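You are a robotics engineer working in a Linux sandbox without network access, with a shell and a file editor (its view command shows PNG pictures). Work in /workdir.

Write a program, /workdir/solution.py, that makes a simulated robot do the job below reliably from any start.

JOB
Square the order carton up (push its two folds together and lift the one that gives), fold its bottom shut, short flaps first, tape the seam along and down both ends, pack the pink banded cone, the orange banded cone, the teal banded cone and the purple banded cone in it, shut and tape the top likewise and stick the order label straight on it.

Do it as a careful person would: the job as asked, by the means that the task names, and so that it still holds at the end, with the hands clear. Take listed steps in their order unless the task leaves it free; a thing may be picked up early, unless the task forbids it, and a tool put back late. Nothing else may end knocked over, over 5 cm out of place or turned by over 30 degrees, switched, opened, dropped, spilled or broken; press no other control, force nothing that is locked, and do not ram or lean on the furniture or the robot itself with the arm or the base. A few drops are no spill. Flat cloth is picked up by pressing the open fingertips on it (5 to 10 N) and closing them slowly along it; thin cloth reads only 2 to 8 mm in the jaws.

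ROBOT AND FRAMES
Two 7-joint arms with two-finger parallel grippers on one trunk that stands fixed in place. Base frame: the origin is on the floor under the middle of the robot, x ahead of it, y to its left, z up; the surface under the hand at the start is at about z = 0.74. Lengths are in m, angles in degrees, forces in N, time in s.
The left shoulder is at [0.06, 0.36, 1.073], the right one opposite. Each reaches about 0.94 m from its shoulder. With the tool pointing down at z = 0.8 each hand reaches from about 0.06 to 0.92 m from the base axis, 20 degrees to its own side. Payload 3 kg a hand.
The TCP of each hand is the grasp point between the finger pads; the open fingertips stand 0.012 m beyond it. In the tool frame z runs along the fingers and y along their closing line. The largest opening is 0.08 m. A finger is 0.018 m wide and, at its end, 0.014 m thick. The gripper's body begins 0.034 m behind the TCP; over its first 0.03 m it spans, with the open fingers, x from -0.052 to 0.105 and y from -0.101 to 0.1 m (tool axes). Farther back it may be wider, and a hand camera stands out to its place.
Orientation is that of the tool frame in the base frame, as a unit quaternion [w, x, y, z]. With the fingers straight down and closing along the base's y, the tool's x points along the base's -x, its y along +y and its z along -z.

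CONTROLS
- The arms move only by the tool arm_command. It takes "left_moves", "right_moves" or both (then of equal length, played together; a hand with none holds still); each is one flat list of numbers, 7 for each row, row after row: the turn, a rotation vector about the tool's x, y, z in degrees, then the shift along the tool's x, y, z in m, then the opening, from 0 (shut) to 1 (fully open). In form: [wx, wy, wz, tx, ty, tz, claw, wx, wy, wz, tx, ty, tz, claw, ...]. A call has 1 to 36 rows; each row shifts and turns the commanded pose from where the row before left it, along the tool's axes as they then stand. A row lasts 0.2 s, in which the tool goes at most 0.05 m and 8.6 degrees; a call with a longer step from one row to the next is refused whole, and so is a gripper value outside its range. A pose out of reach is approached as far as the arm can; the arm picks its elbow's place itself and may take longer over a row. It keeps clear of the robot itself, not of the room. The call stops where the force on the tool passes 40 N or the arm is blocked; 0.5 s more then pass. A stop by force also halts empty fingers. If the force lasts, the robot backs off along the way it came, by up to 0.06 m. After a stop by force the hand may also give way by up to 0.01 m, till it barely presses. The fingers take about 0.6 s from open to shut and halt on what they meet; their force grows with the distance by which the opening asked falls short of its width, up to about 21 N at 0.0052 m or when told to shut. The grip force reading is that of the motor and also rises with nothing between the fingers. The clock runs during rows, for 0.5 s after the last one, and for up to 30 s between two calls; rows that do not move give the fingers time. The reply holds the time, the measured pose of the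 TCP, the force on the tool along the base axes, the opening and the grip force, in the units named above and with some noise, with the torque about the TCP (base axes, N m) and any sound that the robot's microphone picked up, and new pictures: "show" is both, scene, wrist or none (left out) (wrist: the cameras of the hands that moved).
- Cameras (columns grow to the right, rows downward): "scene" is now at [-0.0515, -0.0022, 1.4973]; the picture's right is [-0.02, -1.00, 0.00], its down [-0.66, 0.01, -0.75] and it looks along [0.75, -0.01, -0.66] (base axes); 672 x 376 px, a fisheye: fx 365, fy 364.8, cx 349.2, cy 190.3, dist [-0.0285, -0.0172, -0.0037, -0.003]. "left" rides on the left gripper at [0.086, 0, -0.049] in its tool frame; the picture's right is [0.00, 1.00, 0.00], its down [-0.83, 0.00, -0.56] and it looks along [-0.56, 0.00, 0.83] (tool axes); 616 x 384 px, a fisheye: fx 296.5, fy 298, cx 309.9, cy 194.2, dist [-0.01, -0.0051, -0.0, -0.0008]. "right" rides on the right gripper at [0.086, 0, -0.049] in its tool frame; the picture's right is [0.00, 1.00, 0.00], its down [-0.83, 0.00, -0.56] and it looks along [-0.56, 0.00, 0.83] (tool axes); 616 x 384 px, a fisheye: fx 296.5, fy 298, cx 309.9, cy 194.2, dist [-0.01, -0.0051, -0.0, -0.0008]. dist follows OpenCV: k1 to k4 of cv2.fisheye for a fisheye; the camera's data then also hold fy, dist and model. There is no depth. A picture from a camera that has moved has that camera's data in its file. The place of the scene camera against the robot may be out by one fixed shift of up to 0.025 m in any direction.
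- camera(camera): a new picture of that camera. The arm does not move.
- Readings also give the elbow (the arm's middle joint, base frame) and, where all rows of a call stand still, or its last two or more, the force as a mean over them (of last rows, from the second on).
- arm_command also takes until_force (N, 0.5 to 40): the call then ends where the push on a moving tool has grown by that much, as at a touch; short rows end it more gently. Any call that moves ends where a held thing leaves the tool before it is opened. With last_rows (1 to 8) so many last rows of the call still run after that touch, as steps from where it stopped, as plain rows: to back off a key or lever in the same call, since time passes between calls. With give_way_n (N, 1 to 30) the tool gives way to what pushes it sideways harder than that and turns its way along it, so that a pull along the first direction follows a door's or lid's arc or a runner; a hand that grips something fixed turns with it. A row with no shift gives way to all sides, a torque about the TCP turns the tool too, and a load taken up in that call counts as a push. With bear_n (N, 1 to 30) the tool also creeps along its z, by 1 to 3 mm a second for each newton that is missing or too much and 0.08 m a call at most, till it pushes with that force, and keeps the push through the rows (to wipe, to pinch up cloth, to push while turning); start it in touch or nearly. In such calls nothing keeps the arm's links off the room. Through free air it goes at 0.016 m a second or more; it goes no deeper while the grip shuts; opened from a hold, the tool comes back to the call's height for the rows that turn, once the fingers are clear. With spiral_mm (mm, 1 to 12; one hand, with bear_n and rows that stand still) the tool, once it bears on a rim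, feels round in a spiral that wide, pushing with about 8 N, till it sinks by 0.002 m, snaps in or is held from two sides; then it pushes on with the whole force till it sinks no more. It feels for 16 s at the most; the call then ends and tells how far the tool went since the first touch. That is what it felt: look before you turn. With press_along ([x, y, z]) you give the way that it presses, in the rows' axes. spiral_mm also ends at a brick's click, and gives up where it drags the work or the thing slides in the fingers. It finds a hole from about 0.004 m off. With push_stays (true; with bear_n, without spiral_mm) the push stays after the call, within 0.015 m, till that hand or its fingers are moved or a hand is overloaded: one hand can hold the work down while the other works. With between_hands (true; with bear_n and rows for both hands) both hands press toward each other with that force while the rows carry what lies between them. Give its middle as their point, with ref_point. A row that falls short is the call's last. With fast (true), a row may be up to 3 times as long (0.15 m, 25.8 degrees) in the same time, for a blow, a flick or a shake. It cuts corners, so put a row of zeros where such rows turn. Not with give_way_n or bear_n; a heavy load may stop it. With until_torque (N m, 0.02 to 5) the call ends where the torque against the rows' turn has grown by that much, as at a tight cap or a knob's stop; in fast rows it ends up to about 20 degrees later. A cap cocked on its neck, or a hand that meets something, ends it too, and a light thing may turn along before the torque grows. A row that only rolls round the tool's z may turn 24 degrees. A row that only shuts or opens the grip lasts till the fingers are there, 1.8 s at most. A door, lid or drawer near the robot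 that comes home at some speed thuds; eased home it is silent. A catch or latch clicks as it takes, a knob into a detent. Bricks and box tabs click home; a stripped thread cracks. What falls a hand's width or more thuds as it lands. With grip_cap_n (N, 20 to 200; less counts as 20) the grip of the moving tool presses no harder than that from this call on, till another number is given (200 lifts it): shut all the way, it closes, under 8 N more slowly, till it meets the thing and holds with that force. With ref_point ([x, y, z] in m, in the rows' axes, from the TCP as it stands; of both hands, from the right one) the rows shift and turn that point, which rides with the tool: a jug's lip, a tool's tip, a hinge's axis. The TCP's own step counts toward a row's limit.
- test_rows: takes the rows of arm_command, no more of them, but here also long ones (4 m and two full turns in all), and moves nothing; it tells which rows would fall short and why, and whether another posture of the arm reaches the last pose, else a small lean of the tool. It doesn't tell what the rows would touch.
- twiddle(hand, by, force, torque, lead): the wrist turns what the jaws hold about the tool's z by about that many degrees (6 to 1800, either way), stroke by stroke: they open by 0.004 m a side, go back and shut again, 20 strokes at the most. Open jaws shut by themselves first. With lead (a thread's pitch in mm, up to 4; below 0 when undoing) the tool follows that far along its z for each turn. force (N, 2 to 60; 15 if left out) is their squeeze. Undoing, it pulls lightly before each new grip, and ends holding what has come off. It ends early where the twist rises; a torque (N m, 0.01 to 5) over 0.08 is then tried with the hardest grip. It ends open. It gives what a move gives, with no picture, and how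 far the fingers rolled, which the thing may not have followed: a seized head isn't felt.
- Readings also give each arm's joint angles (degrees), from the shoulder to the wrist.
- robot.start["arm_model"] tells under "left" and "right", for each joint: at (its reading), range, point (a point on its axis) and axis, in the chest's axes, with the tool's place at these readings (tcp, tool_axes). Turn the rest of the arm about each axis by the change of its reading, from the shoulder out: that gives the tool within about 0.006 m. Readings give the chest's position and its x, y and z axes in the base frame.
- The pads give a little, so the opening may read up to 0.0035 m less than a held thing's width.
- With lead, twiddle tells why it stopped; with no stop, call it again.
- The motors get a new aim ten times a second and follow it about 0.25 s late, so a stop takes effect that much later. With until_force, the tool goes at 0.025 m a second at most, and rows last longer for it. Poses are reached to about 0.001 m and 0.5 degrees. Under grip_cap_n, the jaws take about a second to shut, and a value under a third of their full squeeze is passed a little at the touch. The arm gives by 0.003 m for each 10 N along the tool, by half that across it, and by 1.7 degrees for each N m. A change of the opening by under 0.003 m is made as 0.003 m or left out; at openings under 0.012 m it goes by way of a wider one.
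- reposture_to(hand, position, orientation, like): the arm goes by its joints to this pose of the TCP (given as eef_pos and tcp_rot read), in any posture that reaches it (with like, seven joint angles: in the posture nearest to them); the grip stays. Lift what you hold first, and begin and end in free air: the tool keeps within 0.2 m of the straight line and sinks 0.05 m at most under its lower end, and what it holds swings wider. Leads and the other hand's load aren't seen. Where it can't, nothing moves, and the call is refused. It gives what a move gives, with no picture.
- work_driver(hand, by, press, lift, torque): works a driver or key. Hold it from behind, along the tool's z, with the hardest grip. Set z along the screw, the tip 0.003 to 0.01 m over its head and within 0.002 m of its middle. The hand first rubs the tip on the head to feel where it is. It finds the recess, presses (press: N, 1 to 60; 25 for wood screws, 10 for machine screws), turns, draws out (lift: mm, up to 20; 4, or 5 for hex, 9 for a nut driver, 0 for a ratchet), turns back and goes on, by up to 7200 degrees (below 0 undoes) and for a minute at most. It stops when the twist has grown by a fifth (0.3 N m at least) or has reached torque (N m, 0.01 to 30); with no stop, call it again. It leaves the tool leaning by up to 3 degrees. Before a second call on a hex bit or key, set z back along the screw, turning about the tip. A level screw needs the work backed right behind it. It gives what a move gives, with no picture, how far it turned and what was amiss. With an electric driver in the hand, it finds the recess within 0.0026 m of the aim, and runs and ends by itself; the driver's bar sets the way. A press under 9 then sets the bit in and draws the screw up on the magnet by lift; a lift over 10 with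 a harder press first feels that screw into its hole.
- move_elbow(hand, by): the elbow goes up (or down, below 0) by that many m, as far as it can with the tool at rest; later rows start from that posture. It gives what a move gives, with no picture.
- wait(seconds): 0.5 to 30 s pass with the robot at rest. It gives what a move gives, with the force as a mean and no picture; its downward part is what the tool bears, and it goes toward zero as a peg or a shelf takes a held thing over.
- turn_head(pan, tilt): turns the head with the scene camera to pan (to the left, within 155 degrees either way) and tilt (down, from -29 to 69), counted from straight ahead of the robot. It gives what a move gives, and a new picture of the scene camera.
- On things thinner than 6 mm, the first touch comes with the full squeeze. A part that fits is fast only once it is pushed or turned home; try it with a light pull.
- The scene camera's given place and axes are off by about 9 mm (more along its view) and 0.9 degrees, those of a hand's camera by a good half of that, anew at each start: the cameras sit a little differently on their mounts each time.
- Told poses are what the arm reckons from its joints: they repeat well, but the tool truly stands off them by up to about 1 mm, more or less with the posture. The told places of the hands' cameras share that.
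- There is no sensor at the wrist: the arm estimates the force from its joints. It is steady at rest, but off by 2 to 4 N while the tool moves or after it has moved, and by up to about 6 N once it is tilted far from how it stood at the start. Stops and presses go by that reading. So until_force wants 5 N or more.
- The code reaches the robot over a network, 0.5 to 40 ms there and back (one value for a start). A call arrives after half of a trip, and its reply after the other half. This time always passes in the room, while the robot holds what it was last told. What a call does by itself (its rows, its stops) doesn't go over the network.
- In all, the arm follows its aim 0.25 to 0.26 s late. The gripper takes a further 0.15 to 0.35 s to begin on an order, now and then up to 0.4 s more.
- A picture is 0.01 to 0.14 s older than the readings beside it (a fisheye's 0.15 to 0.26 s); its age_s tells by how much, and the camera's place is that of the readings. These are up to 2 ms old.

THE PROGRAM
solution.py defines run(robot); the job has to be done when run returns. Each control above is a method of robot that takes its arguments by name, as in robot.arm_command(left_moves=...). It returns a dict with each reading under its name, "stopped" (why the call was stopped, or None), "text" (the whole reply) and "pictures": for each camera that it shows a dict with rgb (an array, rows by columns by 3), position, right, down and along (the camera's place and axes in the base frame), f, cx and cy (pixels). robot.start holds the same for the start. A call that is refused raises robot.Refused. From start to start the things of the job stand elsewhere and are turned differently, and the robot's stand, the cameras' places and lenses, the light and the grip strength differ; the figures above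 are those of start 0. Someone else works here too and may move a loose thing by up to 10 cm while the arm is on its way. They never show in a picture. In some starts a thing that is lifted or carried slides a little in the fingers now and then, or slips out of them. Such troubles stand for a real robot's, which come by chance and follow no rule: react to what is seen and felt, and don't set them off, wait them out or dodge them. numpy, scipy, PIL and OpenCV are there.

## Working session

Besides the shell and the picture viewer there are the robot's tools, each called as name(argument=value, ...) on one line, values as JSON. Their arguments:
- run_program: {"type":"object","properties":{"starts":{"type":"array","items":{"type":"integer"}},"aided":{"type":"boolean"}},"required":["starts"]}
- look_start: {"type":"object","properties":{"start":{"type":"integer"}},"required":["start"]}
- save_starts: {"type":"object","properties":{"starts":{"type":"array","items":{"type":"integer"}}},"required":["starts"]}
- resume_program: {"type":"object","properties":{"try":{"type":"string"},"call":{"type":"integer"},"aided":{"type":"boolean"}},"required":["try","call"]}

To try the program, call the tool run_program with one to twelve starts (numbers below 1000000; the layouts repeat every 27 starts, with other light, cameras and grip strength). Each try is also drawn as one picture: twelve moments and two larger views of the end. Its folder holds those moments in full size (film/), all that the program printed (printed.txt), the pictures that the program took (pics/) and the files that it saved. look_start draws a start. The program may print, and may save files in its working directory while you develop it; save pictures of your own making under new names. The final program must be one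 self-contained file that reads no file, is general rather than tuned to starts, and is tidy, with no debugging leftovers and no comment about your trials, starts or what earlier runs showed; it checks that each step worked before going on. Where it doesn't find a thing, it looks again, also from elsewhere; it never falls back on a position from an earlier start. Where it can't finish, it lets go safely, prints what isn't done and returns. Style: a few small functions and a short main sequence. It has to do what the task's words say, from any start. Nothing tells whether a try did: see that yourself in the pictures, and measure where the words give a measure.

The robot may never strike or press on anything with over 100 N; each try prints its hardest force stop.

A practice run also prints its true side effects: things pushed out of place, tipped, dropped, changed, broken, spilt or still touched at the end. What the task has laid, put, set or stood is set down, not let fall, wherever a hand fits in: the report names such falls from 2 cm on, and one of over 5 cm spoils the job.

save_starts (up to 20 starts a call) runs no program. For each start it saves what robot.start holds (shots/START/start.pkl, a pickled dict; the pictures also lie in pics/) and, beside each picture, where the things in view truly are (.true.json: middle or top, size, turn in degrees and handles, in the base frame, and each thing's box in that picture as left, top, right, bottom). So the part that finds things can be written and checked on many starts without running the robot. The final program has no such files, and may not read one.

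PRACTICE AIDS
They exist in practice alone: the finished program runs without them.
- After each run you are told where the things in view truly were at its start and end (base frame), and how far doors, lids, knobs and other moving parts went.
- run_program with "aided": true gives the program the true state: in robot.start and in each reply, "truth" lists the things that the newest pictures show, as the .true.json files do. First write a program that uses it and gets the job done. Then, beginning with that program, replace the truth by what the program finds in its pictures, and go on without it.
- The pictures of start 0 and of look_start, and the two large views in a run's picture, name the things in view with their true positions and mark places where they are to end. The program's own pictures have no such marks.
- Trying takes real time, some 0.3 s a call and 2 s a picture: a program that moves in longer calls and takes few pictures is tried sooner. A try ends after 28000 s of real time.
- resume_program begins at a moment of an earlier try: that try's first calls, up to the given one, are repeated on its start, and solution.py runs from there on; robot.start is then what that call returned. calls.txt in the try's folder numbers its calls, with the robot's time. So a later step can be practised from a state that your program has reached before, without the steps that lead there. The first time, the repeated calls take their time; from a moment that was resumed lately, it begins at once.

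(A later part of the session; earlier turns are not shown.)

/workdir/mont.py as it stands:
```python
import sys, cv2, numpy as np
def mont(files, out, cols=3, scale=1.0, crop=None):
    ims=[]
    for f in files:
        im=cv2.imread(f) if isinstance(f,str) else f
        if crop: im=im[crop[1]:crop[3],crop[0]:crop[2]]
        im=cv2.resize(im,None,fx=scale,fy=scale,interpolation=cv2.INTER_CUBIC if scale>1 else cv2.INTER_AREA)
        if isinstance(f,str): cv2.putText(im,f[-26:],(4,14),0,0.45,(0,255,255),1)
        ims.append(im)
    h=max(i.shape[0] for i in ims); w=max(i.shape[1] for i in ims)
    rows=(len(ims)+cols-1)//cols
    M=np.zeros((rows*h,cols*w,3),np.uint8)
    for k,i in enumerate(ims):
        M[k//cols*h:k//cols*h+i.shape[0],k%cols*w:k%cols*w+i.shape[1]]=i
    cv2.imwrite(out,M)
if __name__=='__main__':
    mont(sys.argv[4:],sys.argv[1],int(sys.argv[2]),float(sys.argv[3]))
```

run_program(starts=[4071,4072,4073,4074,4075,4076,4090,4082,4084,4085])

```text
start 4071: the program ran to its end; ended at 1165 s after 685 calls; force stops 0; side effects: none; picture: runs/120_start4071/film.png
truly, at the start (base frame, m): pink banded cone middle [0.405, -0.046, 0.787], turned 34.0 degrees; order carton inside top [0.528, 0.203, 0.819], turned -77.0 degrees; orange banded cone middle [0.43, -0.168, 0.787], turned 174.0 degrees; teal banded cone middle [0.486, -0.083, 0.787], turned 156.0 degrees; purple banded cone middle [0.667, -0.254, 0.787], turned -117.0 degrees; order label middle [0.693, -0.098, 0.815], turned -80.0 degrees; order carton left wall middle [0.575, 0.245, 0.748], turned to 2.0 degrees (shut 90.0, open 0.0); red tape gun middle [0.606, 0.437, 0.769], turned 4.0 degrees; order carton left top flap middle [0.667, 0.266, 0.748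], turned to 0.0 degrees (shut 90.0, open 0.0); order carton front top flap middle [0.678, 0.238, 0.742], turned to -0.0 degrees (shut 90.0, open 0.0); order carton left bottom flap middle [0.482, 0.223, 0.748], turned to 0.0 degrees (shut 90.0, open 0.0); order carton front bottom flap middle [0.485, 0.193, 0.742], turned to -0.0 degrees (shut 90.0, open 0.0); order carton back wall middle [0.616, 0.069, 0.751], turned to 178.0 degrees (shut 90.0, open 0.0); order carton back top flap middle [0.712, 0.092, 0.751], turned to 0.0 degrees (shut 90.0, open 0.0); order carton back bottom flap middle [0.52, 0.047, 0.751], turned to 0.0 degrees (shut 90.0, open 0.0); order carton right wall middle [0.623, 0.04, 0.744], turned to 2.0 degrees (shut 90.0, open 0.0)
truly, at the end (base frame, m): order carton middle [0.468, 0.118, 0.802], turned 10.0 degrees; order label middle [0.488, 0.007, 0.865], turned -81.0 degrees; order carton front top flap middle [0.475, 0.08, 0.863], turned to 90.2 degrees (shut 90.0, open 0.0); order carton right top flap middle [0.546, 0.055, 0.859], turned to 90.0 degrees (shut 90.0, open 0.0); order carton left top flap middle [0.412, 0.028, 0.859], turned to 90.0 degrees (shut 90.0, open 0.0); order carton back top flap middle [0.483, 0.003, 0.863], turned to 90.3 degrees (shut 90.0, open 0.0); order carton back wall middle [0.49, -0.035, 0.802], turned to 88.0 degrees (shut 90.0, open 0.0)
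truly, parts that move: order carton left wall turns from 90 (shut) to 0 (open) degrees: 2 at the start, 2 to 135 on the way, 92 at the end; order carton left top flap turns from 90 (shut) to 0 (open) degrees: 0 at the start, -23.4 to 90.4 on the way, 90 at the end; order carton front top flap turns from 90 (shut) to 0 (open) degrees: -0 at the start, -48.8 to 90.4 on the way, 90.2 at the end; order carton left bottom flap turns from 90 (shut) to 0 (open) degrees: 0 at the start, 0 to 99.9 on the way, 89.7 at the end; order carton front bottom flap turns from 90 (shut) to 0 (open) degrees: -0 at the start, -1.5 to 90.3 on the way, 90 at the end; order carton back wall turns from 90 (shut) to 0 (open) degrees: 178 at the start, 45 to 178 on the way, 88 at the end; order carton back top flap turns from 90 (shut) to 0 (open) degrees: 0 at the start, -48.9 to 90.4 on the way, 90.3 at the end; order carton back bottom flap turns from 90 (shut) to 0 (open) degrees: 0 at the start, -21.9 to 90.3 on the way, 90 at the end

start 4072: the program ran to its end; ended at 1225 s after 699 calls; force stops 0; side effects: none; picture: runs/120_start4072/film.png
truly, at the start (base frame, m): pink banded cone middle [0.479, -0.284, 0.787], turned -75.0 degrees; order carton inside top [0.538, 0.113, 0.818], turned -88.0 degrees; orange banded cone middle [0.443, -0.189, 0.787], turned 71.0 degrees; teal banded cone middle [0.77, 0.071, 0.787], turned -177.0 degrees; purple banded cone middle [0.43, -0.1, 0.787], turned -58.0 degrees; order label middle [0.642, -0.22, 0.815], turned -114.0 degrees; label feeder middle [0.666, -0.231, 0.777], turned -114.0 degrees; order carton right bottom flap middle [0.504, -0.069, 0.744], turned to -0.0 degrees (shut 90.0, open 0.0);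 order carton right wall middle [0.599, -0.065, 0.744], turned to 2.0 degrees (shut 90.0, open 0.0); order carton left wall middle [0.591, 0.145, 0.748], turned to 2.0 degrees (shut 90.0, open 0.0); order carton back bottom flap middle [0.499, -0.039, 0.751], turned to 0.0 degrees (shut 90.0, open 0.0); order carton back wall middle [0.598, -0.035, 0.751], turned to 178.0 degrees (shut 90.0, open 0.0); red tape gun middle [0.637, 0.325, 0.769], turned -3.0 degrees; order carton left top flap middle [0.686, 0.149, 0.748], turned to 0.0 degrees (shut 90.0, open 0.0); order carton left bottom flap middle [0.496, 0.141, 0.748], turned to 0.0 degrees (shut 90.0, open 0.0); order carton front top flap middle [0.691, 0.119, 0.742], turned to 0.0 degrees (shut 90.0, open 0.0)
truly, at the end (base frame, m): order carton middle [0.496, 0.098, 0.802], turned 0.0 degrees; order label middle [0.5, -0.015, 0.865], turned -90.0 degrees; order carton front top flap middle [0.496, 0.06, 0.863], turned to 90.2 degrees (shut 90.0, open 0.0); order carton back top flap middle [0.493, -0.018, 0.863], turned to 90.2 degrees (shut 90.0, open 0.0); order carton right top flap middle [0.563, 0.022, 0.859], turned to 89.9 degrees (shut 90.0, open 0.0); order carton left top flap middle [0.426, 0.02, 0.859], turned to 89.9 degrees (shut 90.0, open 0.0); order carton back wall middle [0.493, -0.056, 0.802], turned to 88.7 degrees (shut 90.0, open 0.0); label feeder middle [0.666, -0.231, 0.777], turned -114.0 degrees; red tape gun middle [0.635, 0.326, 0.769], turned -2.0 degrees
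truly, parts that move: order carton right bottom flap turns from 90 (shut) to 0 (open) degrees: -0 at the start, -0 to 104.6 on the way, 89.7 at the end; order carton right wall turns from 90 (shut) to 0 (open) degrees: 2 at the start, 2 to 135 on the way, 91.3 at the end; order carton left wall turns from 90 (shut) to 0 (open) degrees: 2 at the start, 2 to 135 on the way, 91.3 at the end; order carton back bottom flap turns from 90 (shut) to 0 (open) degrees: 0 at the start, -18.1 to 90.3 on the way, 90 at the end; order carton back wall turns from 90 (shut) to 0 (open) degrees: 178 at the start, 45 to 178 on the way, 88.7 at the end; order carton left top flap turns from 90 (shut) to 0 (open) degrees: 0 at the start, -23.8 to 90.7 on the way, 89.9 at the end; order carton left bottom flap turns from 90 (shut) to 0 (open) degrees: 0 at the start, 0 to 104.4 on the way, 89.7 at the end; order carton front top flap turns from 90 (shut) to 0 (open) degrees: 0 at the start, -48.5 to 90.4 on the way, 90.2 at the end

start 4073: the program ran to its end; ended at 1216 s after 698 calls; force stops 0; side effects: none; picture: runs/120_start4073/film.png
truly, at the start (base frame, m): pink banded cone middle [0.34, -0.103, 0.787], turned -3.0 degrees; order carton inside top [0.404, 0.194, 0.818], turned -84.0 degrees; orange banded cone middle [0.503, -0.168, 0.787], turned 64.0 degrees; teal banded cone middle [0.644, 0.068, 0.787], turned 112.0 degrees; purple banded cone middle [0.49, -0.287, 0.787], turned -40.0 degrees; order label middle [0.618, -0.103, 0.815], turned -112.0 degrees; label feeder middle [0.642, -0.113, 0.777], turned -112.0 degrees; leaflet middle [0.847, 0.091, 0.873], turned -88.0 degrees; order carton left top flap middle [0.549, 0.24,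 0.748], turned to 0.0 degrees (shut 90.0, open 0.0); order carton front top flap middle [0.556, 0.211, 0.742], turned to 0.0 degrees (shut 90.0, open 0.0); red tape gun middle [0.577, 0.434, 0.769], turned 0.0 degrees; order carton back top flap middle [0.573, 0.062, 0.751], turned to 0.0 degrees (shut 90.0, open 0.0); order carton left wall middle [0.455, 0.23, 0.748], turned to 2.0 degrees (shut 90.0, open 0.0); order carton right top flap middle [0.572, 0.032, 0.744], turned to -0.0 degrees (shut 90.0, open 0.0)
truly, at the end (base frame, m): order carton middle [0.46, 0.212, 0.802], turned 3.0 degrees; order label middle [0.47, 0.098, 0.865], turned -87.0 degrees; order carton front top flap middle [0.463, 0.174, 0.863], turned to 90.2 degrees (shut 90.0, open 0.0); order carton right top flap middle [0.53, 0.14, 0.859], turned to 90.0 degrees (shut 90.0, open 0.0); order carton back top flap middle [0.461, 0.096, 0.863], turned to 90.3 degrees (shut 90.0, open 0.0); order carton left top flap middle [0.393, 0.129, 0.859], turned to 90.0 degrees (shut 90.0, open 0.0); order carton right wall middle [0.569, 0.141, 0.802], turned to 92.3 degrees (shut 90.0, open 0.0); order carton left wall middle [0.355, 0.129, 0.802], turned to 92.3 degrees (shut 90.0, open 0.0); order carton back wall middle [0.463, 0.058, 0.802], turned to 87.7 degrees (shut 90.0, open 0.0)
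truly, parts that move: order carton left top flap turns from 90 (shut) to 0 (open) degrees: 0 at the start, -24.6 to 90.5 on the way, 90 at the end; order carton front top flap turns from 90 (shut) to 0 (open) degrees: 0 at the start, -48.7 to 90.4 on the way, 90.2 at the end; order carton back top flap turns from 90 (shut) to 0 (open) degrees: 0 at the start, -49 to 90.3 on the way, 90.3 at the end; order carton left wall turns from 90 (shut) to 0 (open) degrees: 2 at the start, 2 to 135 on the way, 92.3 at the end; order carton right top flap turns from 90 (shut) to 0 (open) degrees: -0 at the start, -24.1 to 90.3 on the way, 90 at the end; order carton right wall turns from 90 (shut) to 0 (open) degrees: 2 at the start, 2 to 135 on the way, 92.3 at the end; order carton back wall turns from 90 (shut) to 0 (open) degrees: 178 at the start, 45 to 178 on the way, 87.7 at the end; order carton right bottom flap turns from 90 (shut) to 0 (open) degrees: -0 at the start, -0 to 99.3 on the way, 89.7 at the end

start 4074: the program ran to its end; ended at 1597 s after 955 calls; force stops 0; side effects: order cone was dropped, not set down; picture: runs/120_start4074/film.png
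truly, at the start (base frame, m): pink banded cone middle [0.588, -0.173, 0.787], turned -102.0 degrees; order carton inside top [0.54, 0.222, 0.818], turned -91.0 degrees; orange banded cone middle [0.495, -0.178, 0.787], turned -111.0 degrees; teal banded cone middle [0.559, -0.099, 0.787], turned -127.0 degrees; purple banded cone middle [0.613, -0.252, 0.787], turned -21.0 degrees; order label middle [0.743, -0.128, 0.815], turned -118.0 degrees; order carton left bottom flap middle [0.5, 0.253, 0.748], turned to 0.0 degrees (shut 90.0, open 0.0); order carton front bottom flap middle [0.496, 0.223, 0.742], turned to 0.0 degrees (shut 90.0, open 0.0); order carton left wall middle [0.595, 0.251, 0.748], turned to 2.0 degrees (shut 90.0, open 0.0); order carton back bottom flap middle [0.494, 0.073, 0.751], turned to 0.0 degrees (shut 90.0, open 0.0); order carton back wall middle [0.593, 0.071, 0.751], turned to 178.0 degrees (shut 90.0, open 0.0); order carton right bottom flap middle [0.497, 0.043, 0.744], turned to -0.0 degrees (shut 90.0, open 0.0); order carton right wall middle [0.592, 0.041, 0.744], turned to 2.0 degrees (shut 90.0, open 0.0); order carton left top flap middle [0.69, 0.25, 0.748], turned to 0.0 degrees (shut 90.0, open 0.0); order carton front top flap middle [0.694, 0.22, 0.742], turned to 0.0 degrees (shut 90.0, open 0.0); order carton back top flap middle [0.691, 0.07, 0.751], turned to 0.0 degrees (shut 90.0, open 0.0)
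truly, at the end (base frame, m): order carton middle [0.548, 0.194, 0.802], turned 10.0 degrees; order label middle [0.576, 0.079, 0.865], turned -80.0 degrees; order carton front top flap middle [0.555, 0.156, 0.863], turned to 90.2 degrees (shut 90.0, open 0.0); order carton left top flap middle [0.49, 0.104, 0.859], turned to 90.0 degrees (shut 90.0, open 0.0); order carton right top flap middle [0.625, 0.13, 0.859], turned to 90.0 degrees (shut 90.0, open 0.0); order carton back top flap middle [0.561, 0.079, 0.863], turned to 90.3 degrees (shut 90.0, open 0.0); order carton left wall middle [0.453, 0.1, 0.802], turned to 92.3 degrees (shut 90.0, open 0.0); order carton back wall middle [0.568, 0.041, 0.802], turned to 87.7 degrees (shut 90.0, open 0.0)
truly, parts that move: order carton left bottom flap turns from 90 (shut) to 0 (open) degrees: 0 at the start, 0 to 97.4 on the way, 89.7 at the end; order carton front bottom flap turns from 90 (shut) to 0 (open) degrees: 0 at the start, -1.3 to 90.3 on the way, 90 at the end; order carton left wall turns from 90 (shut) to 0 (open) degrees: 2 at the start, 2 to 135 on the way, 92.3 at the end; order carton back bottom flap turns from 90 (shut) to 0 (open) degrees: 0 at the start, -22.8 to 90.3 on the way, 90 at the end; order carton back wall turns from 90 (shut) to 0 (open) degrees: 178 at the start, 45 to 178 on the way, 87.7 at the end; order carton right bottom flap turns from 90 (shut) to 0 (open) degrees: -0 at the start, -0 to 98.5 on the way, 89.7 at the end; order carton right wall turns from 90 (shut) to 0 (open) degrees: 2 at the start, 2 to 135 on the way, 92.3 at the end; order carton left top flap turns from 90 (shut) to 0 (open) degrees: 0 at the start, -25.6 to 90.3 on the way, 90 at the end

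start 4075: the program ran to its end; ended at 1109 s after 641 calls; force stops 0; side effects: none; picture: runs/120_start4075/film.png
truly, at the start (base frame, m): pink banded cone middle [0.498, 0.127, 0.787], turned 134.0 degrees; order carton inside top [0.664, 0.194, 0.819], turned -83.0 degrees; orange banded cone middle [0.472, -0.096, 0.787], turned -139.0 degrees; teal banded cone middle [0.591, -0.223, 0.787], turned 105.0 degrees; purple banded cone middle [0.491, -0.242, 0.787], turned -85.0 degrees; order label middle [0.728, -0.172, 0.815], turned -86.0 degrees; label feeder middle [0.754, -0.17, 0.777], turned -86.0 degrees; order carton left bottom flap middle [0.62, 0.219, 0.748], turned to 0.0 degrees (shut 90.0, open 0.0); order carton right bottom flap middle [0.647, 0.01, 0.744], turned to -0.0 degrees (shut 90.0, open 0.0); order carton front bottom flap middle [0.62, 0.188, 0.742], turned to -0.0 degrees (shut 90.0, open 0.0); order carton back bottom flap middle [0.639, 0.04, 0.751], turned to 0.0 degrees (shut 90.0, open 0.0); red tape gun middle [0.604, 0.407, 0.769], turned -1.0 degrees; order carton right wall middle [0.741, 0.022, 0.744], turned to 2.0 degrees (shut 90.0, open 0.0); order carton left wall middle [0.715, 0.231, 0.748], turned to 2.0 degrees (shut 90.0, open 0.0); order carton back wall middle [0.737, 0.052, 0.751], turned to 178.0 degrees (shut 90.0, open 0.0)
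truly, at the end (base frame, m): order carton middle [0.504, 0.074, 0.802], turned 7.0 degrees; order label middle [0.52, -0.041, 0.865], turned -84.0 degrees; order carton back top flap middle [0.512, -0.041, 0.863], turned to 90.3 degrees (shut 90.0, open 0.0); order carton front top flap middle [0.508, 0.036, 0.863], turned to 90.2 degrees (shut 90.0, open 0.0); order carton left top flap middle [0.442, -0.012, 0.859], turned to 90.0 degrees (shut 90.0, open 0.0); order carton right top flap middle [0.579, 0.006, 0.859], turned to 90.0 degrees (shut 90.0, open 0.0); order carton back wall middle [0.517, -0.079, 0.802], turned to 88.3 degrees (shut 90.0, open 0.0)
truly, parts that move: order carton left bottom flap turns from 90 (shut) to 0 (open) degrees: 0 at the start, 0 to 99.9 on the way, 89.7 at the end; order carton right bottom flap turns from 90 (shut) to 0 (open) degrees: -0 at the start, -0 to 100.1 on the way, 89.7 at the end; order carton front bottom flap turns from 90 (shut) to 0 (open) degrees: -0 at the start, -1.4 to 90.4 on the way, 90 at the end; order carton back bottom flap turns from 90 (shut) to 0 (open) degrees: 0 at the start, -20.4 to 90.3 on the way, 90 at the end; order carton right wall turns from 90 (shut) to 0 (open) degrees: 2 at the start, 2 to 135 on the way, 91.7 at the end; order carton left wall turns from 90 (shut) to 0 (open) degrees: 2 at the start, 2 to 135 on the way, 91.7 at the end; order carton back wall turns from 90 (shut) to 0 (open) degrees: 178 at the start, 45 to 178 on the way, 88.3 at the end; order carton left top flap turns from 90 (shut) to 0 (open) degrees: 0 at the start, -23.8 to 90.6 on the way, 90 at the end

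start 4076: the program ran to its end; ended at 1137 s after 646 calls; force stops 0; side effects: none; picture: runs/120_start4076/film.png
truly, at the start (base frame, m): pink banded cone middle [0.331, -0.175, 0.787], turned -63.0 degrees; order carton inside top [0.473, 0.186, 0.818], turned -118.0 degrees; orange banded cone middle [0.42, -0.236, 0.787], turned 69.0 degrees; teal banded cone middle [0.349, -0.082, 0.787], turned -121.0 degrees; purple banded cone middle [0.438, -0.152, 0.787], turned 18.0 degrees; order label middle [0.644, -0.053, 0.815], turned -93.0 degrees; order carton left wall middle [0.535, 0.188, 0.748], turned to 2.0 degrees (shut 90.0, open 0.0); order carton left bottom flap middle [0.451, 0.232, 0.748], turned to 0.0 degrees (shut 90.0, open 0.0); order carton front bottom flap middle [0.434, 0.207, 0.742], turned to 0.0 degrees (shut 90.0, open 0.0); order carton left top flap middle [0.619, 0.144, 0.748], turned to 0.0 degrees (shut 90.0, open 0.0); order carton front top flap middle [0.609, 0.115, 0.742], turned to 0.0 degrees (shut 90.0, open 0.0); order carton back wall middle [0.452, 0.028, 0.751], turned to 178.0 degrees (shut 90.0, open 0.0); order carton back bottom flap middle [0.364, 0.074, 0.751], turned to 0.0 degrees (shut 90.0, open 0.0); order carton back top flap middle [0.54, -0.018, 0.751], turned to 0.0 degrees (shut 90.0, open 0.0); order carton right wall middle [0.438, 0.001, 0.744], turned to 2.0 degrees (shut 90.0, open 0.0); order carton right bottom flap middle [0.354, 0.045, 0.744], turned to -0.0 degrees (shut 90.0, open 0.0)
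truly, at the end (base frame, m): order carton middle [0.449, 0.203, 0.802], turned 2.0 degrees; order label middle [0.453, 0.088, 0.865], turned -89.0 degrees; order carton front top flap middle [0.45, 0.165, 0.863], turned to 90.2 degrees (shut 90.0, open 0.0); order carton right top flap middle [0.518, 0.13, 0.859], turned to 90.0 degrees (shut 90.0, open 0.0); order carton back top flap middle [0.448, 0.088, 0.863], turned to 90.3 degrees (shut 90.0, open 0.0); order carton left top flap middle [0.38, 0.123, 0.859], turned to 90.0 degrees (shut 90.0, open 0.0); order carton right wall middle [0.556, 0.13, 0.802], turned to 91.5 degrees (shut 90.0, open 0.0); order carton left wall middle [0.342, 0.123, 0.802], turned to 91.5 degrees (shut 90.0, open 0.0); order carton back wall middle [0.449, 0.05, 0.802], turned to 88.5 degrees (shut 90.0, open 0.0)
truly, parts that move: order carton left wall turns from 90 (shut) to 0 (open) degrees: 2 at the start, 2 to 135 on the way, 91.5 at the end; order carton left bottom flap turns from 90 (shut) to 0 (open) degrees: 0 at the start, 0 to 99.3 on the way, 89.7 at the end; order carton front bottom flap turns from 90 (shut) to 0 (open) degrees: 0 at the start, -0.4 to 90.4 on the way, 90 at the end; order carton left top flap turns from 90 (shut) to 0 (open) degrees: 0 at the start, -23.4 to 90.6 on the way, 90 at the end; order carton front top flap turns from 90 (shut) to 0 (open) degrees: 0 at the start, -48.7 to 90.4 on the way, 90.2 at the end; order carton back wall turns from 90 (shut) to 0 (open) degrees: 178 at the start, 45 to 178 on the way, 88.5 at the end; order carton back bottom flap turns from 90 (shut) to 0 (open) degrees: 0 at the start, -20.9 to 90.3 on the way, 90 at the end; order carton back top flap turns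 from 90 (shut) to 0 (open) degrees: 0 at the start, -49 to 90.4 on the way, 90.3 at the end

start 4090: the program ran to its end; ended at 1231 s after 687 calls; force stops 0; side effects: none; picture: runs/120_start4090/film.png
truly, at the start (base frame, m): pink banded cone middle [0.393, -0.251, 0.787], turned -165.0 degrees; order carton inside top [0.549, 0.302, 0.818], turned -100.0 degrees; orange banded cone middle [0.414, -0.073, 0.787], turned 6.0 degrees; teal banded cone middle [0.513, -0.015, 0.787], turned -6.0 degrees; purple banded cone middle [0.552, -0.255, 0.787], turned -31.0 degrees; order label middle [0.619, -0.06, 0.815], turned -99.0 degrees; order carton left bottom flap middle [0.514, 0.339, 0.748], turned to 0.0 degrees (shut 90.0, open 0.0); order carton front bottom flap middle [0.505, 0.31, 0.742], turned to 0.0 degrees (shut 90.0, open 0.0); order carton back bottom flap middle [0.479, 0.162, 0.751], turned to 0.0 degrees (shut 90.0, open 0.0); order carton left wall middle [0.608, 0.322, 0.748], turned to 2.0 degrees (shut 90.0, open 0.0); order carton back wall middle [0.577, 0.145, 0.751], turned to 178.0 degrees (shut 90.0, open 0.0); label feeder middle [0.645, -0.065, 0.777], turned -99.0 degrees; order carton right bottom flap middle [0.478, 0.132, 0.744], turned to -0.0 degrees (shut 90.0, open 0.0); order carton right wall middle [0.572, 0.115, 0.744], turned to 2.0 degrees (shut 90.0, open 0.0); order carton left top flap middle [0.701, 0.306, 0.748], turned to 0.0 degrees (shut 90.0, open 0.0); red tape gun middle [0.541, 0.491, 0.769], turned 2.0 degrees
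truly, at the end (base frame, m): order carton middle [0.439, 0.214, 0.802], turned 1.0 degrees; order label middle [0.443, 0.103, 0.866], turned -89.0 degrees; order carton front top flap middle [0.439, 0.176, 0.863], turned to 90.2 degrees (shut 90.0, open 0.0); order carton right top flap middle [0.506, 0.141, 0.859], turned to 90.0 degrees (shut 90.0, open 0.0); order carton back top flap middle [0.435, 0.099, 0.863], turned to 90.3 degrees (shut 90.0, open 0.0); order carton left top flap middle [0.369, 0.134, 0.859], turned to 90.0 degrees (shut 90.0, open 0.0); order carton left wall middle [0.331, 0.135, 0.802], turned to 92.2 degrees (shut 90.0, open 0.0); order carton back wall middle [0.436, 0.061, 0.802], turned to 87.8 degrees (shut 90.0, open 0.0)
truly, parts that move: order carton left bottom flap turns from 90 (shut) to 0 (open) degrees: 0 at the start, 0 to 100.3 on the way, 89.7 at the end; order carton front bottom flap turns from 90 (shut) to 0 (open) degrees: 0 at the start, -1.3 to 90.3 on the way, 90 at the end; order carton back bottom flap turns from 90 (shut) to 0 (open) degrees: 0 at the start, -22.9 to 90.3 on the way, 90 at the end; order carton left wall turns from 90 (shut) to 0 (open) degrees: 2 at the start, 2 to 134.9 on the way, 92.2 at the end; order carton back wall turns from 90 (shut) to 0 (open) degrees: 178 at the start, 45.1 to 178 on the way, 87.8 at the end; order carton right bottom flap turns from 90 (shut) to 0 (open) degrees: -0 at the start, -0 to 101.1 on the way, 89.8 at the end; order carton right wall turns from 90 (shut) to 0 (open) degrees: 2 at the start, 2 to 134.9 on the way, 92.2 at the end; order carton left top flap turns from 90 (shut) to 0 (open) degrees: 0 at the start, -23.5 to 90.4 on the way, 90 at the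 end

start 4082: the program ran to its end; ended at 1438 s after 879 calls; force stops 0; side effects: none; picture: runs/120_start4082/film.png
truly, at the start (base frame, m): pink banded cone middle [0.436, -0.171, 0.787], turned -152.0 degrees; order carton inside top [0.605, 0.129, 0.818], turned -115.0 degrees; orange banded cone middle [0.512, -0.219, 0.787], turned -71.0 degrees; teal banded cone middle [0.622, -0.351, 0.787], turned -22.0 degrees; purple banded cone middle [0.731, -0.286, 0.787], turned 11.0 degrees; order label middle [0.737, -0.144, 0.815], turned -112.0 degrees; order carton left bottom flap middle [0.581, 0.173, 0.748], turned to 0.0 degrees (shut 90.0, open 0.0); order carton front bottom flap middle [0.565, 0.148, 0.742], turned to 0.0 degrees (shut 90.0, open 0.0); order carton left wall middle [0.667, 0.133, 0.748], turned to 2.0 degrees (shut 90.0, open 0.0); red tape gun middle [0.589, 0.384, 0.769], turned 1.0 degrees; order carton back bottom flap middle [0.501, 0.012, 0.751], turned to 0.0 degrees (shut 90.0, open 0.0); order carton left top flap middle [0.753, 0.092, 0.748], turned to 0.0 degrees (shut 90.0, open 0.0); order carton front top flap middle [0.744, 0.064, 0.742], turned to 0.0 degrees (shut 90.0, open 0.0); order carton back wall middle [0.591, -0.03, 0.751], turned to 178.0 degrees (shut 90.0, open 0.0); order carton right bottom flap middle [0.492, -0.017, 0.744], turned to -0.0 degrees (shut 90.0, open 0.0); order carton right wall middle [0.578, -0.057, 0.744], turned to 2.0 degrees (shut 90.0, open 0.0)
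truly, at the end (base frame, m): order carton middle [0.499, 0.163, 0.802], turned 6.0 degrees; order label middle [0.515, 0.051, 0.865], turned -85.0 degrees; order carton front top flap middle [0.503, 0.125, 0.863], turned to 90.2 degrees (shut 90.0, open 0.0); order carton right top flap middle [0.573, 0.094, 0.859], turned to 90.0 degrees (shut 90.0, open 0.0); order carton left top flap middle [0.436, 0.078, 0.859], turned to 90.0 degrees (shut 90.0, open 0.0); order carton back top flap middle [0.506, 0.048, 0.863], turned to 90.3 degrees (shut 90.0, open 0.0); order carton left wall middle [0.398, 0.075, 0.802], turned to 91.5 degrees (shut 90.0, open 0.0); red tape gun middle [0.586, 0.387, 0.769], turned 1.0 degrees
truly, parts that move: order carton left bottom flap turns from 90 (shut) to 0 (open) degrees: 0 at the start, 0 to 97.9 on the way, 89.7 at the end; order carton front bottom flap turns from 90 (shut) to 0 (open) degrees: 0 at the start, -1.4 to 90.3 on the way, 90 at the end; order carton left wall turns from 90 (shut) to 0 (open) degrees: 2 at the start, 2 to 135 on the way, 91.5 at the end; order carton back bottom flap turns from 90 (shut) to 0 (open) degrees: 0 at the start, -22 to 90.3 on the way, 90 at the end; order carton left top flap turns from 90 (shut) to 0 (open) degrees: 0 at the start, -24.7 to 90.8 on the way, 90 at the end; order carton front top flap turns from 90 (shut) to 0 (open) degrees: 0 at the start, -49.2 to 90.4 on the way, 90.2 at the end; order carton back wall turns from 90 (shut) to 0 (open) degrees: 178 at the start, 45 to 178 on the way, 88.5 at the end; order carton right bottom flap turns from 90 (shut) to 0 (open) degrees: -0 at the start, -0 to 98.9 on the way, 89.7 at the end

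start 4084: the program ran to its end; ended at 1243 s after 691 calls; force stops 0; side effects: none; picture: runs/120_start4084/film.png
truly, at the start (base frame, m): pink banded cone middle [0.88, -0.23, 0.787], turned 104.0 degrees; order carton inside top [0.584, 0.044, 0.818], turned -77.0 degrees; orange banded cone middle [0.635, -0.274, 0.787], turned -136.0 degrees; teal banded cone middle [0.554, -0.25, 0.787], turned -117.0 degrees; purple banded cone middle [0.653, -0.453, 0.787], turned -73.0 degrees; order label middle [0.783, -0.354, 0.815], turned -102.0 degrees; order carton left wall middle [0.631, 0.085, 0.748], turned to 2.0 degrees (shut 90.0, open 0.0); order carton left bottom flap middle [0.538, 0.065, 0.748], turned to 0.0 degrees (shut 90.0, open 0.0); order carton front bottom flap middle [0.541, 0.034, 0.742], turned to 0.0 degrees (shut 90.0, open 0.0); order carton back wall middle [0.67, -0.09, 0.751], turned to 178.0 degrees (shut 90.0, open 0.0); order carton left top flap middle [0.723, 0.106, 0.748], turned to 0.0 degrees (shut 90.0, open 0.0); order carton front top flap middle [0.734, 0.078, 0.742], turned to 0.0 degrees (shut 90.0, open 0.0); order carton back bottom flap middle [0.574, -0.112, 0.751], turned to 0.0 degrees (shut 90.0, open 0.0); order carton back top flap middle [0.767, -0.068, 0.751], turned to 0.0 degrees (shut 90.0, open 0.0); red tape gun middle [0.714, 0.268, 0.769], turned -1.0 degrees
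truly, at the end (base frame, m): order carton middle [0.592, 0.087, 0.802], turned 14.0 degrees; order label middle [0.624, -0.025, 0.865], turned -76.0 degrees; order carton front top flap middle [0.601, 0.05, 0.863], turned to 90.2 degrees (shut 90.0, open 0.0); order carton back top flap middle [0.616, -0.026, 0.863], turned to 90.3 degrees (shut 90.0, open 0.0); order carton left top flap middle [0.542, -0.006, 0.859], turned to 90.0 degrees (shut 90.0, open 0.0); order carton right top flap middle [0.675, 0.029, 0.859], turned to 90.0 degrees (shut 90.0, open 0.0); order carton back wall middle [0.625, -0.064, 0.802], turned to 88.4 degrees (shut 90.0, open 0.0)
truly, parts that move: order carton left wall turns from 90 (shut) to 0 (open) degrees: 2 at the start, 2 to 135 on the way, 91.6 at the end; order carton left bottom flap turns from 90 (shut) to 0 (open) degrees: 0 at the start, 0 to 99.8 on the way, 89.7 at the end; order carton front bottom flap turns from 90 (shut) to 0 (open) degrees: 0 at the start, -1.4 to 90.3 on the way, 90 at the end; order carton back wall turns from 90 (shut) to 0 (open) degrees: 178 at the start, 45 to 178 on the way, 88.4 at the end; order carton left top flap turns from 90 (shut) to 0 (open) degrees: 0 at the start, -23.3 to 90.5 on the way, 90 at the end; order carton front top flap turns from 90 (shut) to 0 (open) degrees: 0 at the start, -48.6 to 90.4 on the way, 90.2 at the end; order carton back bottom flap turns from 90 (shut) to 0 (open) degrees: 0 at the start, -23.9 to 90.4 on the way, 90 at the end; order carton back top flap turns from 90 (shut) to 0 (open) degrees: 0 at the start, -48.1 to 90.4 on the way, 90.3 at the end

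start 4085: the program ran to its end; ended at 1599 s after 965 calls; force stops 0; side effects: none; picture: runs/120_start4085/film.png
truly, at the start (base frame, m): pink banded cone middle [0.517, -0.244, 0.787], turned -53.0 degrees; order carton inside top [0.676, 0.176, 0.819], turned -104.0 degrees; orange banded cone middle [0.525, -0.142, 0.787], turned 1.0 degrees; teal banded cone middle [0.671, -0.208, 0.787], turned 94.0 degrees; purple banded cone middle [0.667, -0.336, 0.787], turned 74.0 degrees; order label middle [0.801, -0.2, 0.815], turned -86.0 degrees; order carton left bottom flap middle [0.644, 0.215, 0.748], turned to 0.0 degrees (shut 90.0, open 0.0); order carton front bottom flap middle [0.633, 0.186, 0.742], turned to -0.0 degrees (shut 90.0, open 0.0); order carton back bottom flap middle [0.598, 0.041, 0.751], turned to 0.0 degrees (shut 90.0, open 0.0); order carton left wall middle [0.736, 0.192, 0.748], turned to 2.0 degrees (shut 90.0, open 0.0); red tape gun middle [0.664, 0.392, 0.769], turned 2.0 degrees; order carton right bottom flap middle [0.594, 0.011, 0.744], turned to -0.0 degrees (shut 90.0, open 0.0); order carton back wall middle [0.694, 0.017, 0.751], turned to 178.0 degrees (shut 90.0, open 0.0); order carton left top flap middle [0.828, 0.17, 0.748], turned to 0.0 degrees (shut 90.0, open 0.0); order carton front top flap middle [0.825, 0.14, 0.742], turned to -0.0 degrees (shut 90.0, open 0.0); order carton back top flap middle [0.79, -0.006, 0.751], turned to 0.0 degrees (shut 90.0, open 0.0)
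truly, at the end (base frame, m): order carton middle [0.536, 0.13, 0.802], turned 15.0 degrees; order label middle [0.569, 0.02, 0.865], turned -76.0 degrees; order carton front top flap middle [0.546, 0.093, 0.863], turned to 90.2 degrees (shut 90.0, open 0.0); order carton right top flap middle [0.62, 0.074, 0.859], turned to 90.0 degrees (shut 90.0, open 0.0); order carton left top flap middle [0.488, 0.037, 0.859], turned to 90.0 degrees (shut 90.0, open 0.0); order carton back top flap middle [0.562, 0.018, 0.863], turned to 90.3 degrees (shut 90.0, open 0.0)
truly, parts that move: order carton left bottom flap turns from 90 (shut) to 0 (open) degrees: 0 at the start, 0 to 99.7 on the way, 89.7 at the end; order carton front bottom flap turns from 90 (shut) to 0 (open) degrees: -0 at the start, -1.4 to 90.4 on the way, 90 at the end; order carton back bottom flap turns from 90 (shut) to 0 (open) degrees: 0 at the start, -18 to 90.4 on the way, 90 at the end; order carton left wall turns from 90 (shut) to 0 (open) degrees: 2 at the start, 2 to 135 on the way, 91.3 at the end; order carton right bottom flap turns from 90 (shut) to 0 (open) degrees: -0 at the start, -0 to 99.8 on the way, 89.7 at the end; order carton back wall turns from 90 (shut) to 0 (open) degrees: 178 at the start, 45 to 178 on the way, 88.7 at the end; order carton left top flap turns from 90 (shut) to 0 (open) degrees: 0 at the start, -24.2 to 90.8 on the way, 90 at the end; order carton front top flap turns from 90 (shut) to 0 (open) degrees: -0 at the start, -48.7 to 90.4 on the way, 90.2 at the end
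```

```bash
cd /workdir; ls runs/119_start4059/film; python3 - <<'EOF'
from PIL import Image
import glob
ims=[]
for r in sorted(glob.glob('runs/119_*')):
    if '4063' in r: continue
    im=Image.open(r+'/film.png'); ims.append(im.crop((640,600,1280,1000)).resize((480,300)))
W=Image.new('RGB',(480*4,300*3))
for i,im in enumerate(ims): W.paste(im,(480*(i%4),300*(i//4)))
W.save('v/end119.png')
EOF
```

```text
00_0s.png
01_51s.png
02_86s.png
03_144s.png
04_230s.png
05_326s.png
06_505s.png
07_663s.png
08_820s.png
09_1011s.png
10_1183s.png
11_1440s.png
```

```bash
cd /workdir; rm -rf dev/src_120; cp -r src dev/src_120; for r in runs/120_*; do echo $r $(wc -c < $r/printed.txt); done; ls runs/120_start4074/pics/*.png | xargs -n1 basename | tr '\n' ' '; echo; grep -c . runs/120_start4074/calls.txt; ls runs/120_start4074/film
```

```text
runs/120_start4071 0
runs/120_start4072 0
runs/120_start4073 0
runs/120_start4074 0
runs/120_start4075 0
runs/120_start4076 0
runs/120_start4082 0
runs/120_start4084 0
runs/120_start4085 0
runs/120_start4090 0
000_left.png 000_right.png 000_scene.png 008_left.png 010_right.png 014_left.png 016_right.png 020_left.png 022_right.png 030_right.png 044_left.png 046_right.png 050_left.png 052_right.png 056_left.png 058_right.png 064_right.png 068_right.png 075_right.png 079_right.png 086_right.png 1015_left.png 1017_right.png 104_right.png 122_right.png 140_right.png 158_left.png 160_right.png 179_left.png 181_right.png 206_left.png 208_right.png 226_left.png 228_right.png 252_left.png 254_right.png 260_left.png 262_right.png 275_left.png 278_right.png 284_left.png 286_right.png 302_left.png 304_right.png 311_left.png 313_right.png 319_left.png 321_right.png 340_left.png 345_left.png 352_left.png 362_left.png 397_left.png 408_left.png 410_right.png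 416_left.png 422_left.png 429_left.png 431_right.png 448_left.png 450_right.png 466_left.png 468_right.png 485_left.png 487_right.png 493_right.png 508_right.png 511_right.png 517_right.png 527_right.png 530_right.png 536_right.png 552_right.png 555_right.png 561_right.png 570_right.png 573_right.png 580_left.png 583_right.png 586_left.png 588_right.png 591_left.png 593_right.png 599_left.png 601_right.png 616_left.png 619_right.png 626_left.png 628_right.png 631_left.png 633_right.png 636_left.png 638_right.png 643_right.png 646_right.png 669_right.png 680_left.png 682_right.png 685_left.png 687_right.png 690_left.png 692_right.png 698_right.png 701_right.png 721_left.png 723_right.png 726_left.png 728_right.png 732_left.png 734_right.png 739_right.png 742_right.png 764_right.png 780_left.png 782_right.png 797_left.png 799_right.png 805_right.png 821_right.png 824_right.png 830_left.png 832_right.png 838_left.png 840_right.png 853_left.png 855_right.png 874_left.png 879_left.png 885_left.png 895_left.png 927_left.png 938_left.png 940_right.png 946_left.png 952_left.png 958_left.png 960_right.png 974_left.png 976_right.png 982_right.png 990_right.png 
954
00_0s.png
01_56s.png
02_94s.png
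03_158s.png
04_248s.png
05_388s.png
06_533s.png
07_744s.png
08_914s.png
09_1128s.png
10_1319s.png
11_1597s.png
```

View /workdir/runs/120_start4074/film.png

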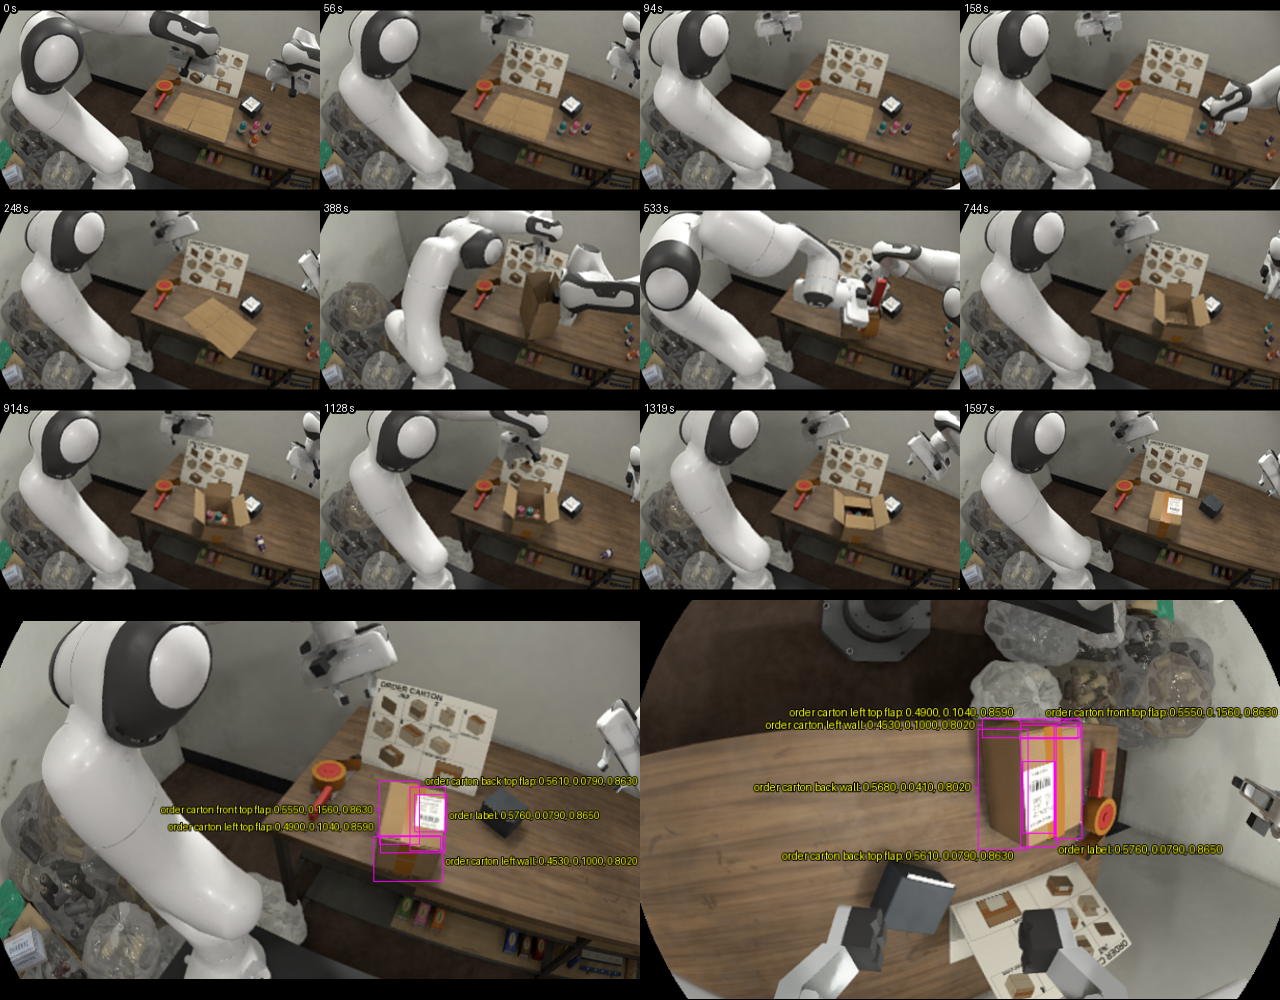

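View /workdir/v/end119.png

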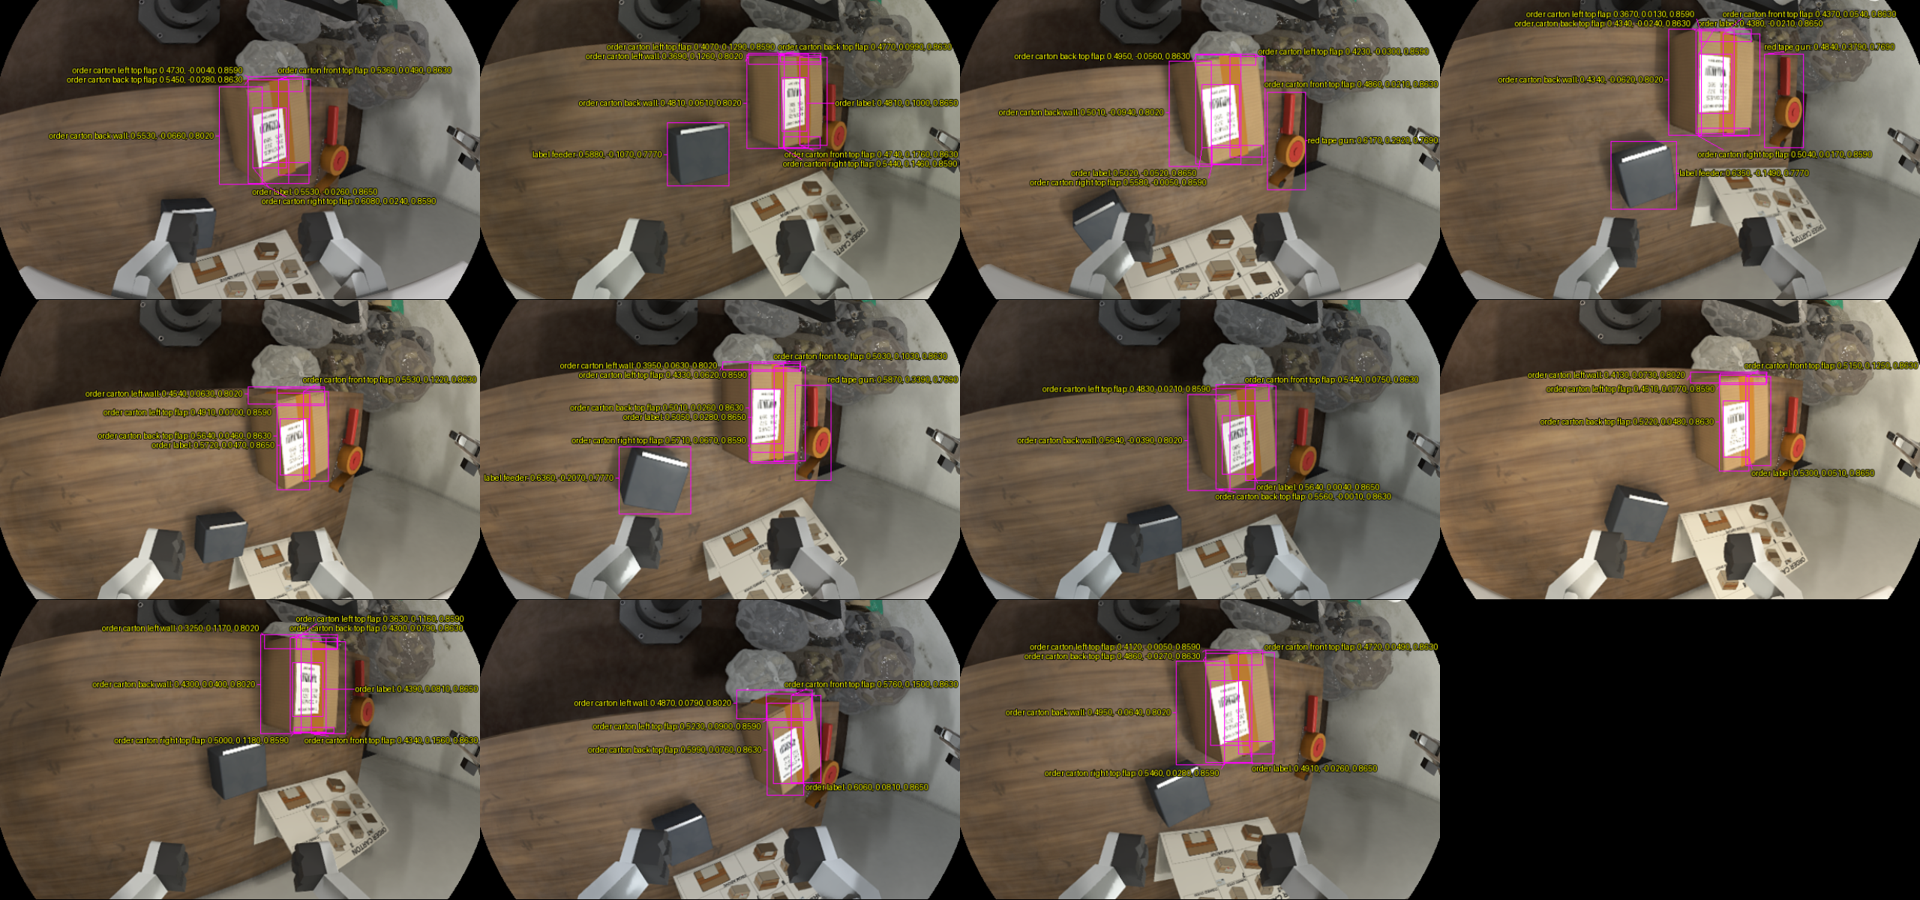

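```bash
cd /workdir; awk '$1>=520 && $1<=790 {printf "%s:%s%s ", $1, $2, ($4=="arm_command"?"":substr($4,1,1))} END {print ""}' runs/120_start4074/calls.txt | fold -w 200; cd runs/120_start4074/pics; python3 /workdir/mont.py /workdir/v/m.png 4 0.75 561_right.png 573_right.png 646_right.png 669_right.png 698_right.png 739_right.png 764_right.png 805_right.png
```

```text
520:903.6c 521:906.0 522:907.3r 523:910.0r 524:911.2 525:911.9 526:913.0w 527:913.0c 528:914.0w 529:914.0c 530:917.0 531:918.0w 532:918.0c 533:919.0w 534:919.0c 535:923.2 536:924.2w 537:924.2c 538:925
.2w 539:925.2c 540:926.6 541:929.0r 542:931.3r 543:932.6 544:933.7w 545:933.7c 546:934.7w 547:934.7c 548:938.1 549:939.5r 550:941.2 551:944.5 552:945.8 553:948.5 554:949.9 555:951.0 556:951.7 557:955.
2 558:956.7r 559:958.7r 560:961.0 561:962.0w 562:962.0c 563:963.0w 564:963.0c 565:966.1 566:967.5r 567:969.0r 568:970.9 569:971.6 570:972.7w 571:972.7c 572:973.7w 573:973.7c 574:976.6 575:977.7w 576:9
77.7c 577:978.7w 578:978.7c 579:982.9 580:983.9w 581:983.9c 582:984.9w 583:985.0c 584:987.1 585:991.4r 586:992.7 587:993.7w 588:993.7c 589:994.7 590:995.7w 591:995.7c 592:997.4 593:1000.7r 594:1002.2 
595:1003.4 596:1007.5 597:1009.1 598:1010.2 599:1012.4 600:1015.9r 601:1017.6 602:1018.7 603:1019.9 604:1022.3 605:1023.4 606:1024.5 607:1025.9 608:1029.0 609:1031.7r 610:1033.6 611:1034.5 612:1035.5w
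 613:1035.5c 614:1038.8 615:1040.4 616:1041.8 617:1043.4 618:1046.5 619:1048.5r 620:1049.7r 621:1050.9 622:1051.6 623:1052.6w 624:1052.7c 625:1053.7w 626:1053.7c 627:1056.6 628:1057.7w 629:1057.7c 630
:1058.7w 631:1058.7c 632:1062.8 633:1063.9w 634:1063.9c 635:1064.9w 636:1064.9c 637:1067.1 638:1071.2r 639:1073.6 640:1074.7w 641:1074.7c 642:1075.6 643:1076.6w 644:1076.6c 645:1079.8 646:1082.5r 647:
1084.3 648:1085.5 649:1089.7 650:1091.3 651:1092.5 652:1095.6 653:1098.9r 654:1101.8r 655:1103.1 656:1105.0 657:1108.7 658:1110.8r 659:1114.1r 660:1115.3 661:1116.0 662:1117.0w 663:1117.0c 664:1118.1w
 665:1118.1c 666:1121.1 667:1122.1w 668:1122.2c 669:1123.2w 670:1123.2c 671:1127.3 672:1128.3w 673:1128.4c 674:1129.4w 675:1129.4c 676:1131.6 677:1135.7r 678:1137.0 679:1138.0w 680:1138.0c 681:1139.0 
682:1140.0w 683:1140.0c 684:1142.1 685:1144.0r 686:1145.6 687:1146.8 688:1150.9 689:1152.7 690:1153.8 691:1156.3 692:1159.7r 693:1161.4 694:1162.5 695:1163.8 696:1166.3 697:1167.2 698:1168.3 699:1169.
6 700:1172.8 701:1175.4r 702:1177.4 703:1178.3 704:1179.3w 705:1179.3c 706:1182.6 707:1184.4 708:1186.3 709:1188.3 710:1189.2 711:1191.7 712:1192.6 713:1193.7 714:1195.0 715:1198.9 716:1201.3r 717:120
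2.6r 718:1204.2 719:1205.2w 720:1205.2c 721:1206.2w 722:1206.2c 723:1210.0 724:1211.3r 725:1213.0 726:1216.4 727:1217.7 728:1220.4 729:1222.1 730:1223.4 731:1224.1 732:1226.7 733:1227.5r 734:1228.8r 7
35:1230.8 736:1231.9w 737:1231.9c 738:1232.9w 739:1232.9c 740:1236.4 741:1239.3r 742:1241.5 743:1242.4 744:1243.4w 745:1243.4c 746:1246.2 747:1247.8 748:1248.9 749:1252.8 750:1254.1 751:1255.2 752:125
6.2 753:1257.4 754:1258.3 755:1259.8 756:1261.9 757:1267.0r 758:1268.1 759:1269.1w 760:1269.1c 761:1270.0 762:1271.1w 763:1271.1c 764:1274.2 765:1275.7r 766:1279.5r 767:1280.8 768:1281.8w 769:1281.8c 
770:1282.9w 771:1282.9c 772:1285.1 773:1285.9r 774:1286.6r 775:1288.0 776:1289.0w 777:1289.0c 778:1290.0w 779:1290.0c 780:1292.1 781:1294.7r 782:1297.1r 783:1299.5 784:1301.5 785:1307.2 786:1310.9 787
:1314.2r 788:1316.5r 789:1317.8 790:1318.8w 
```

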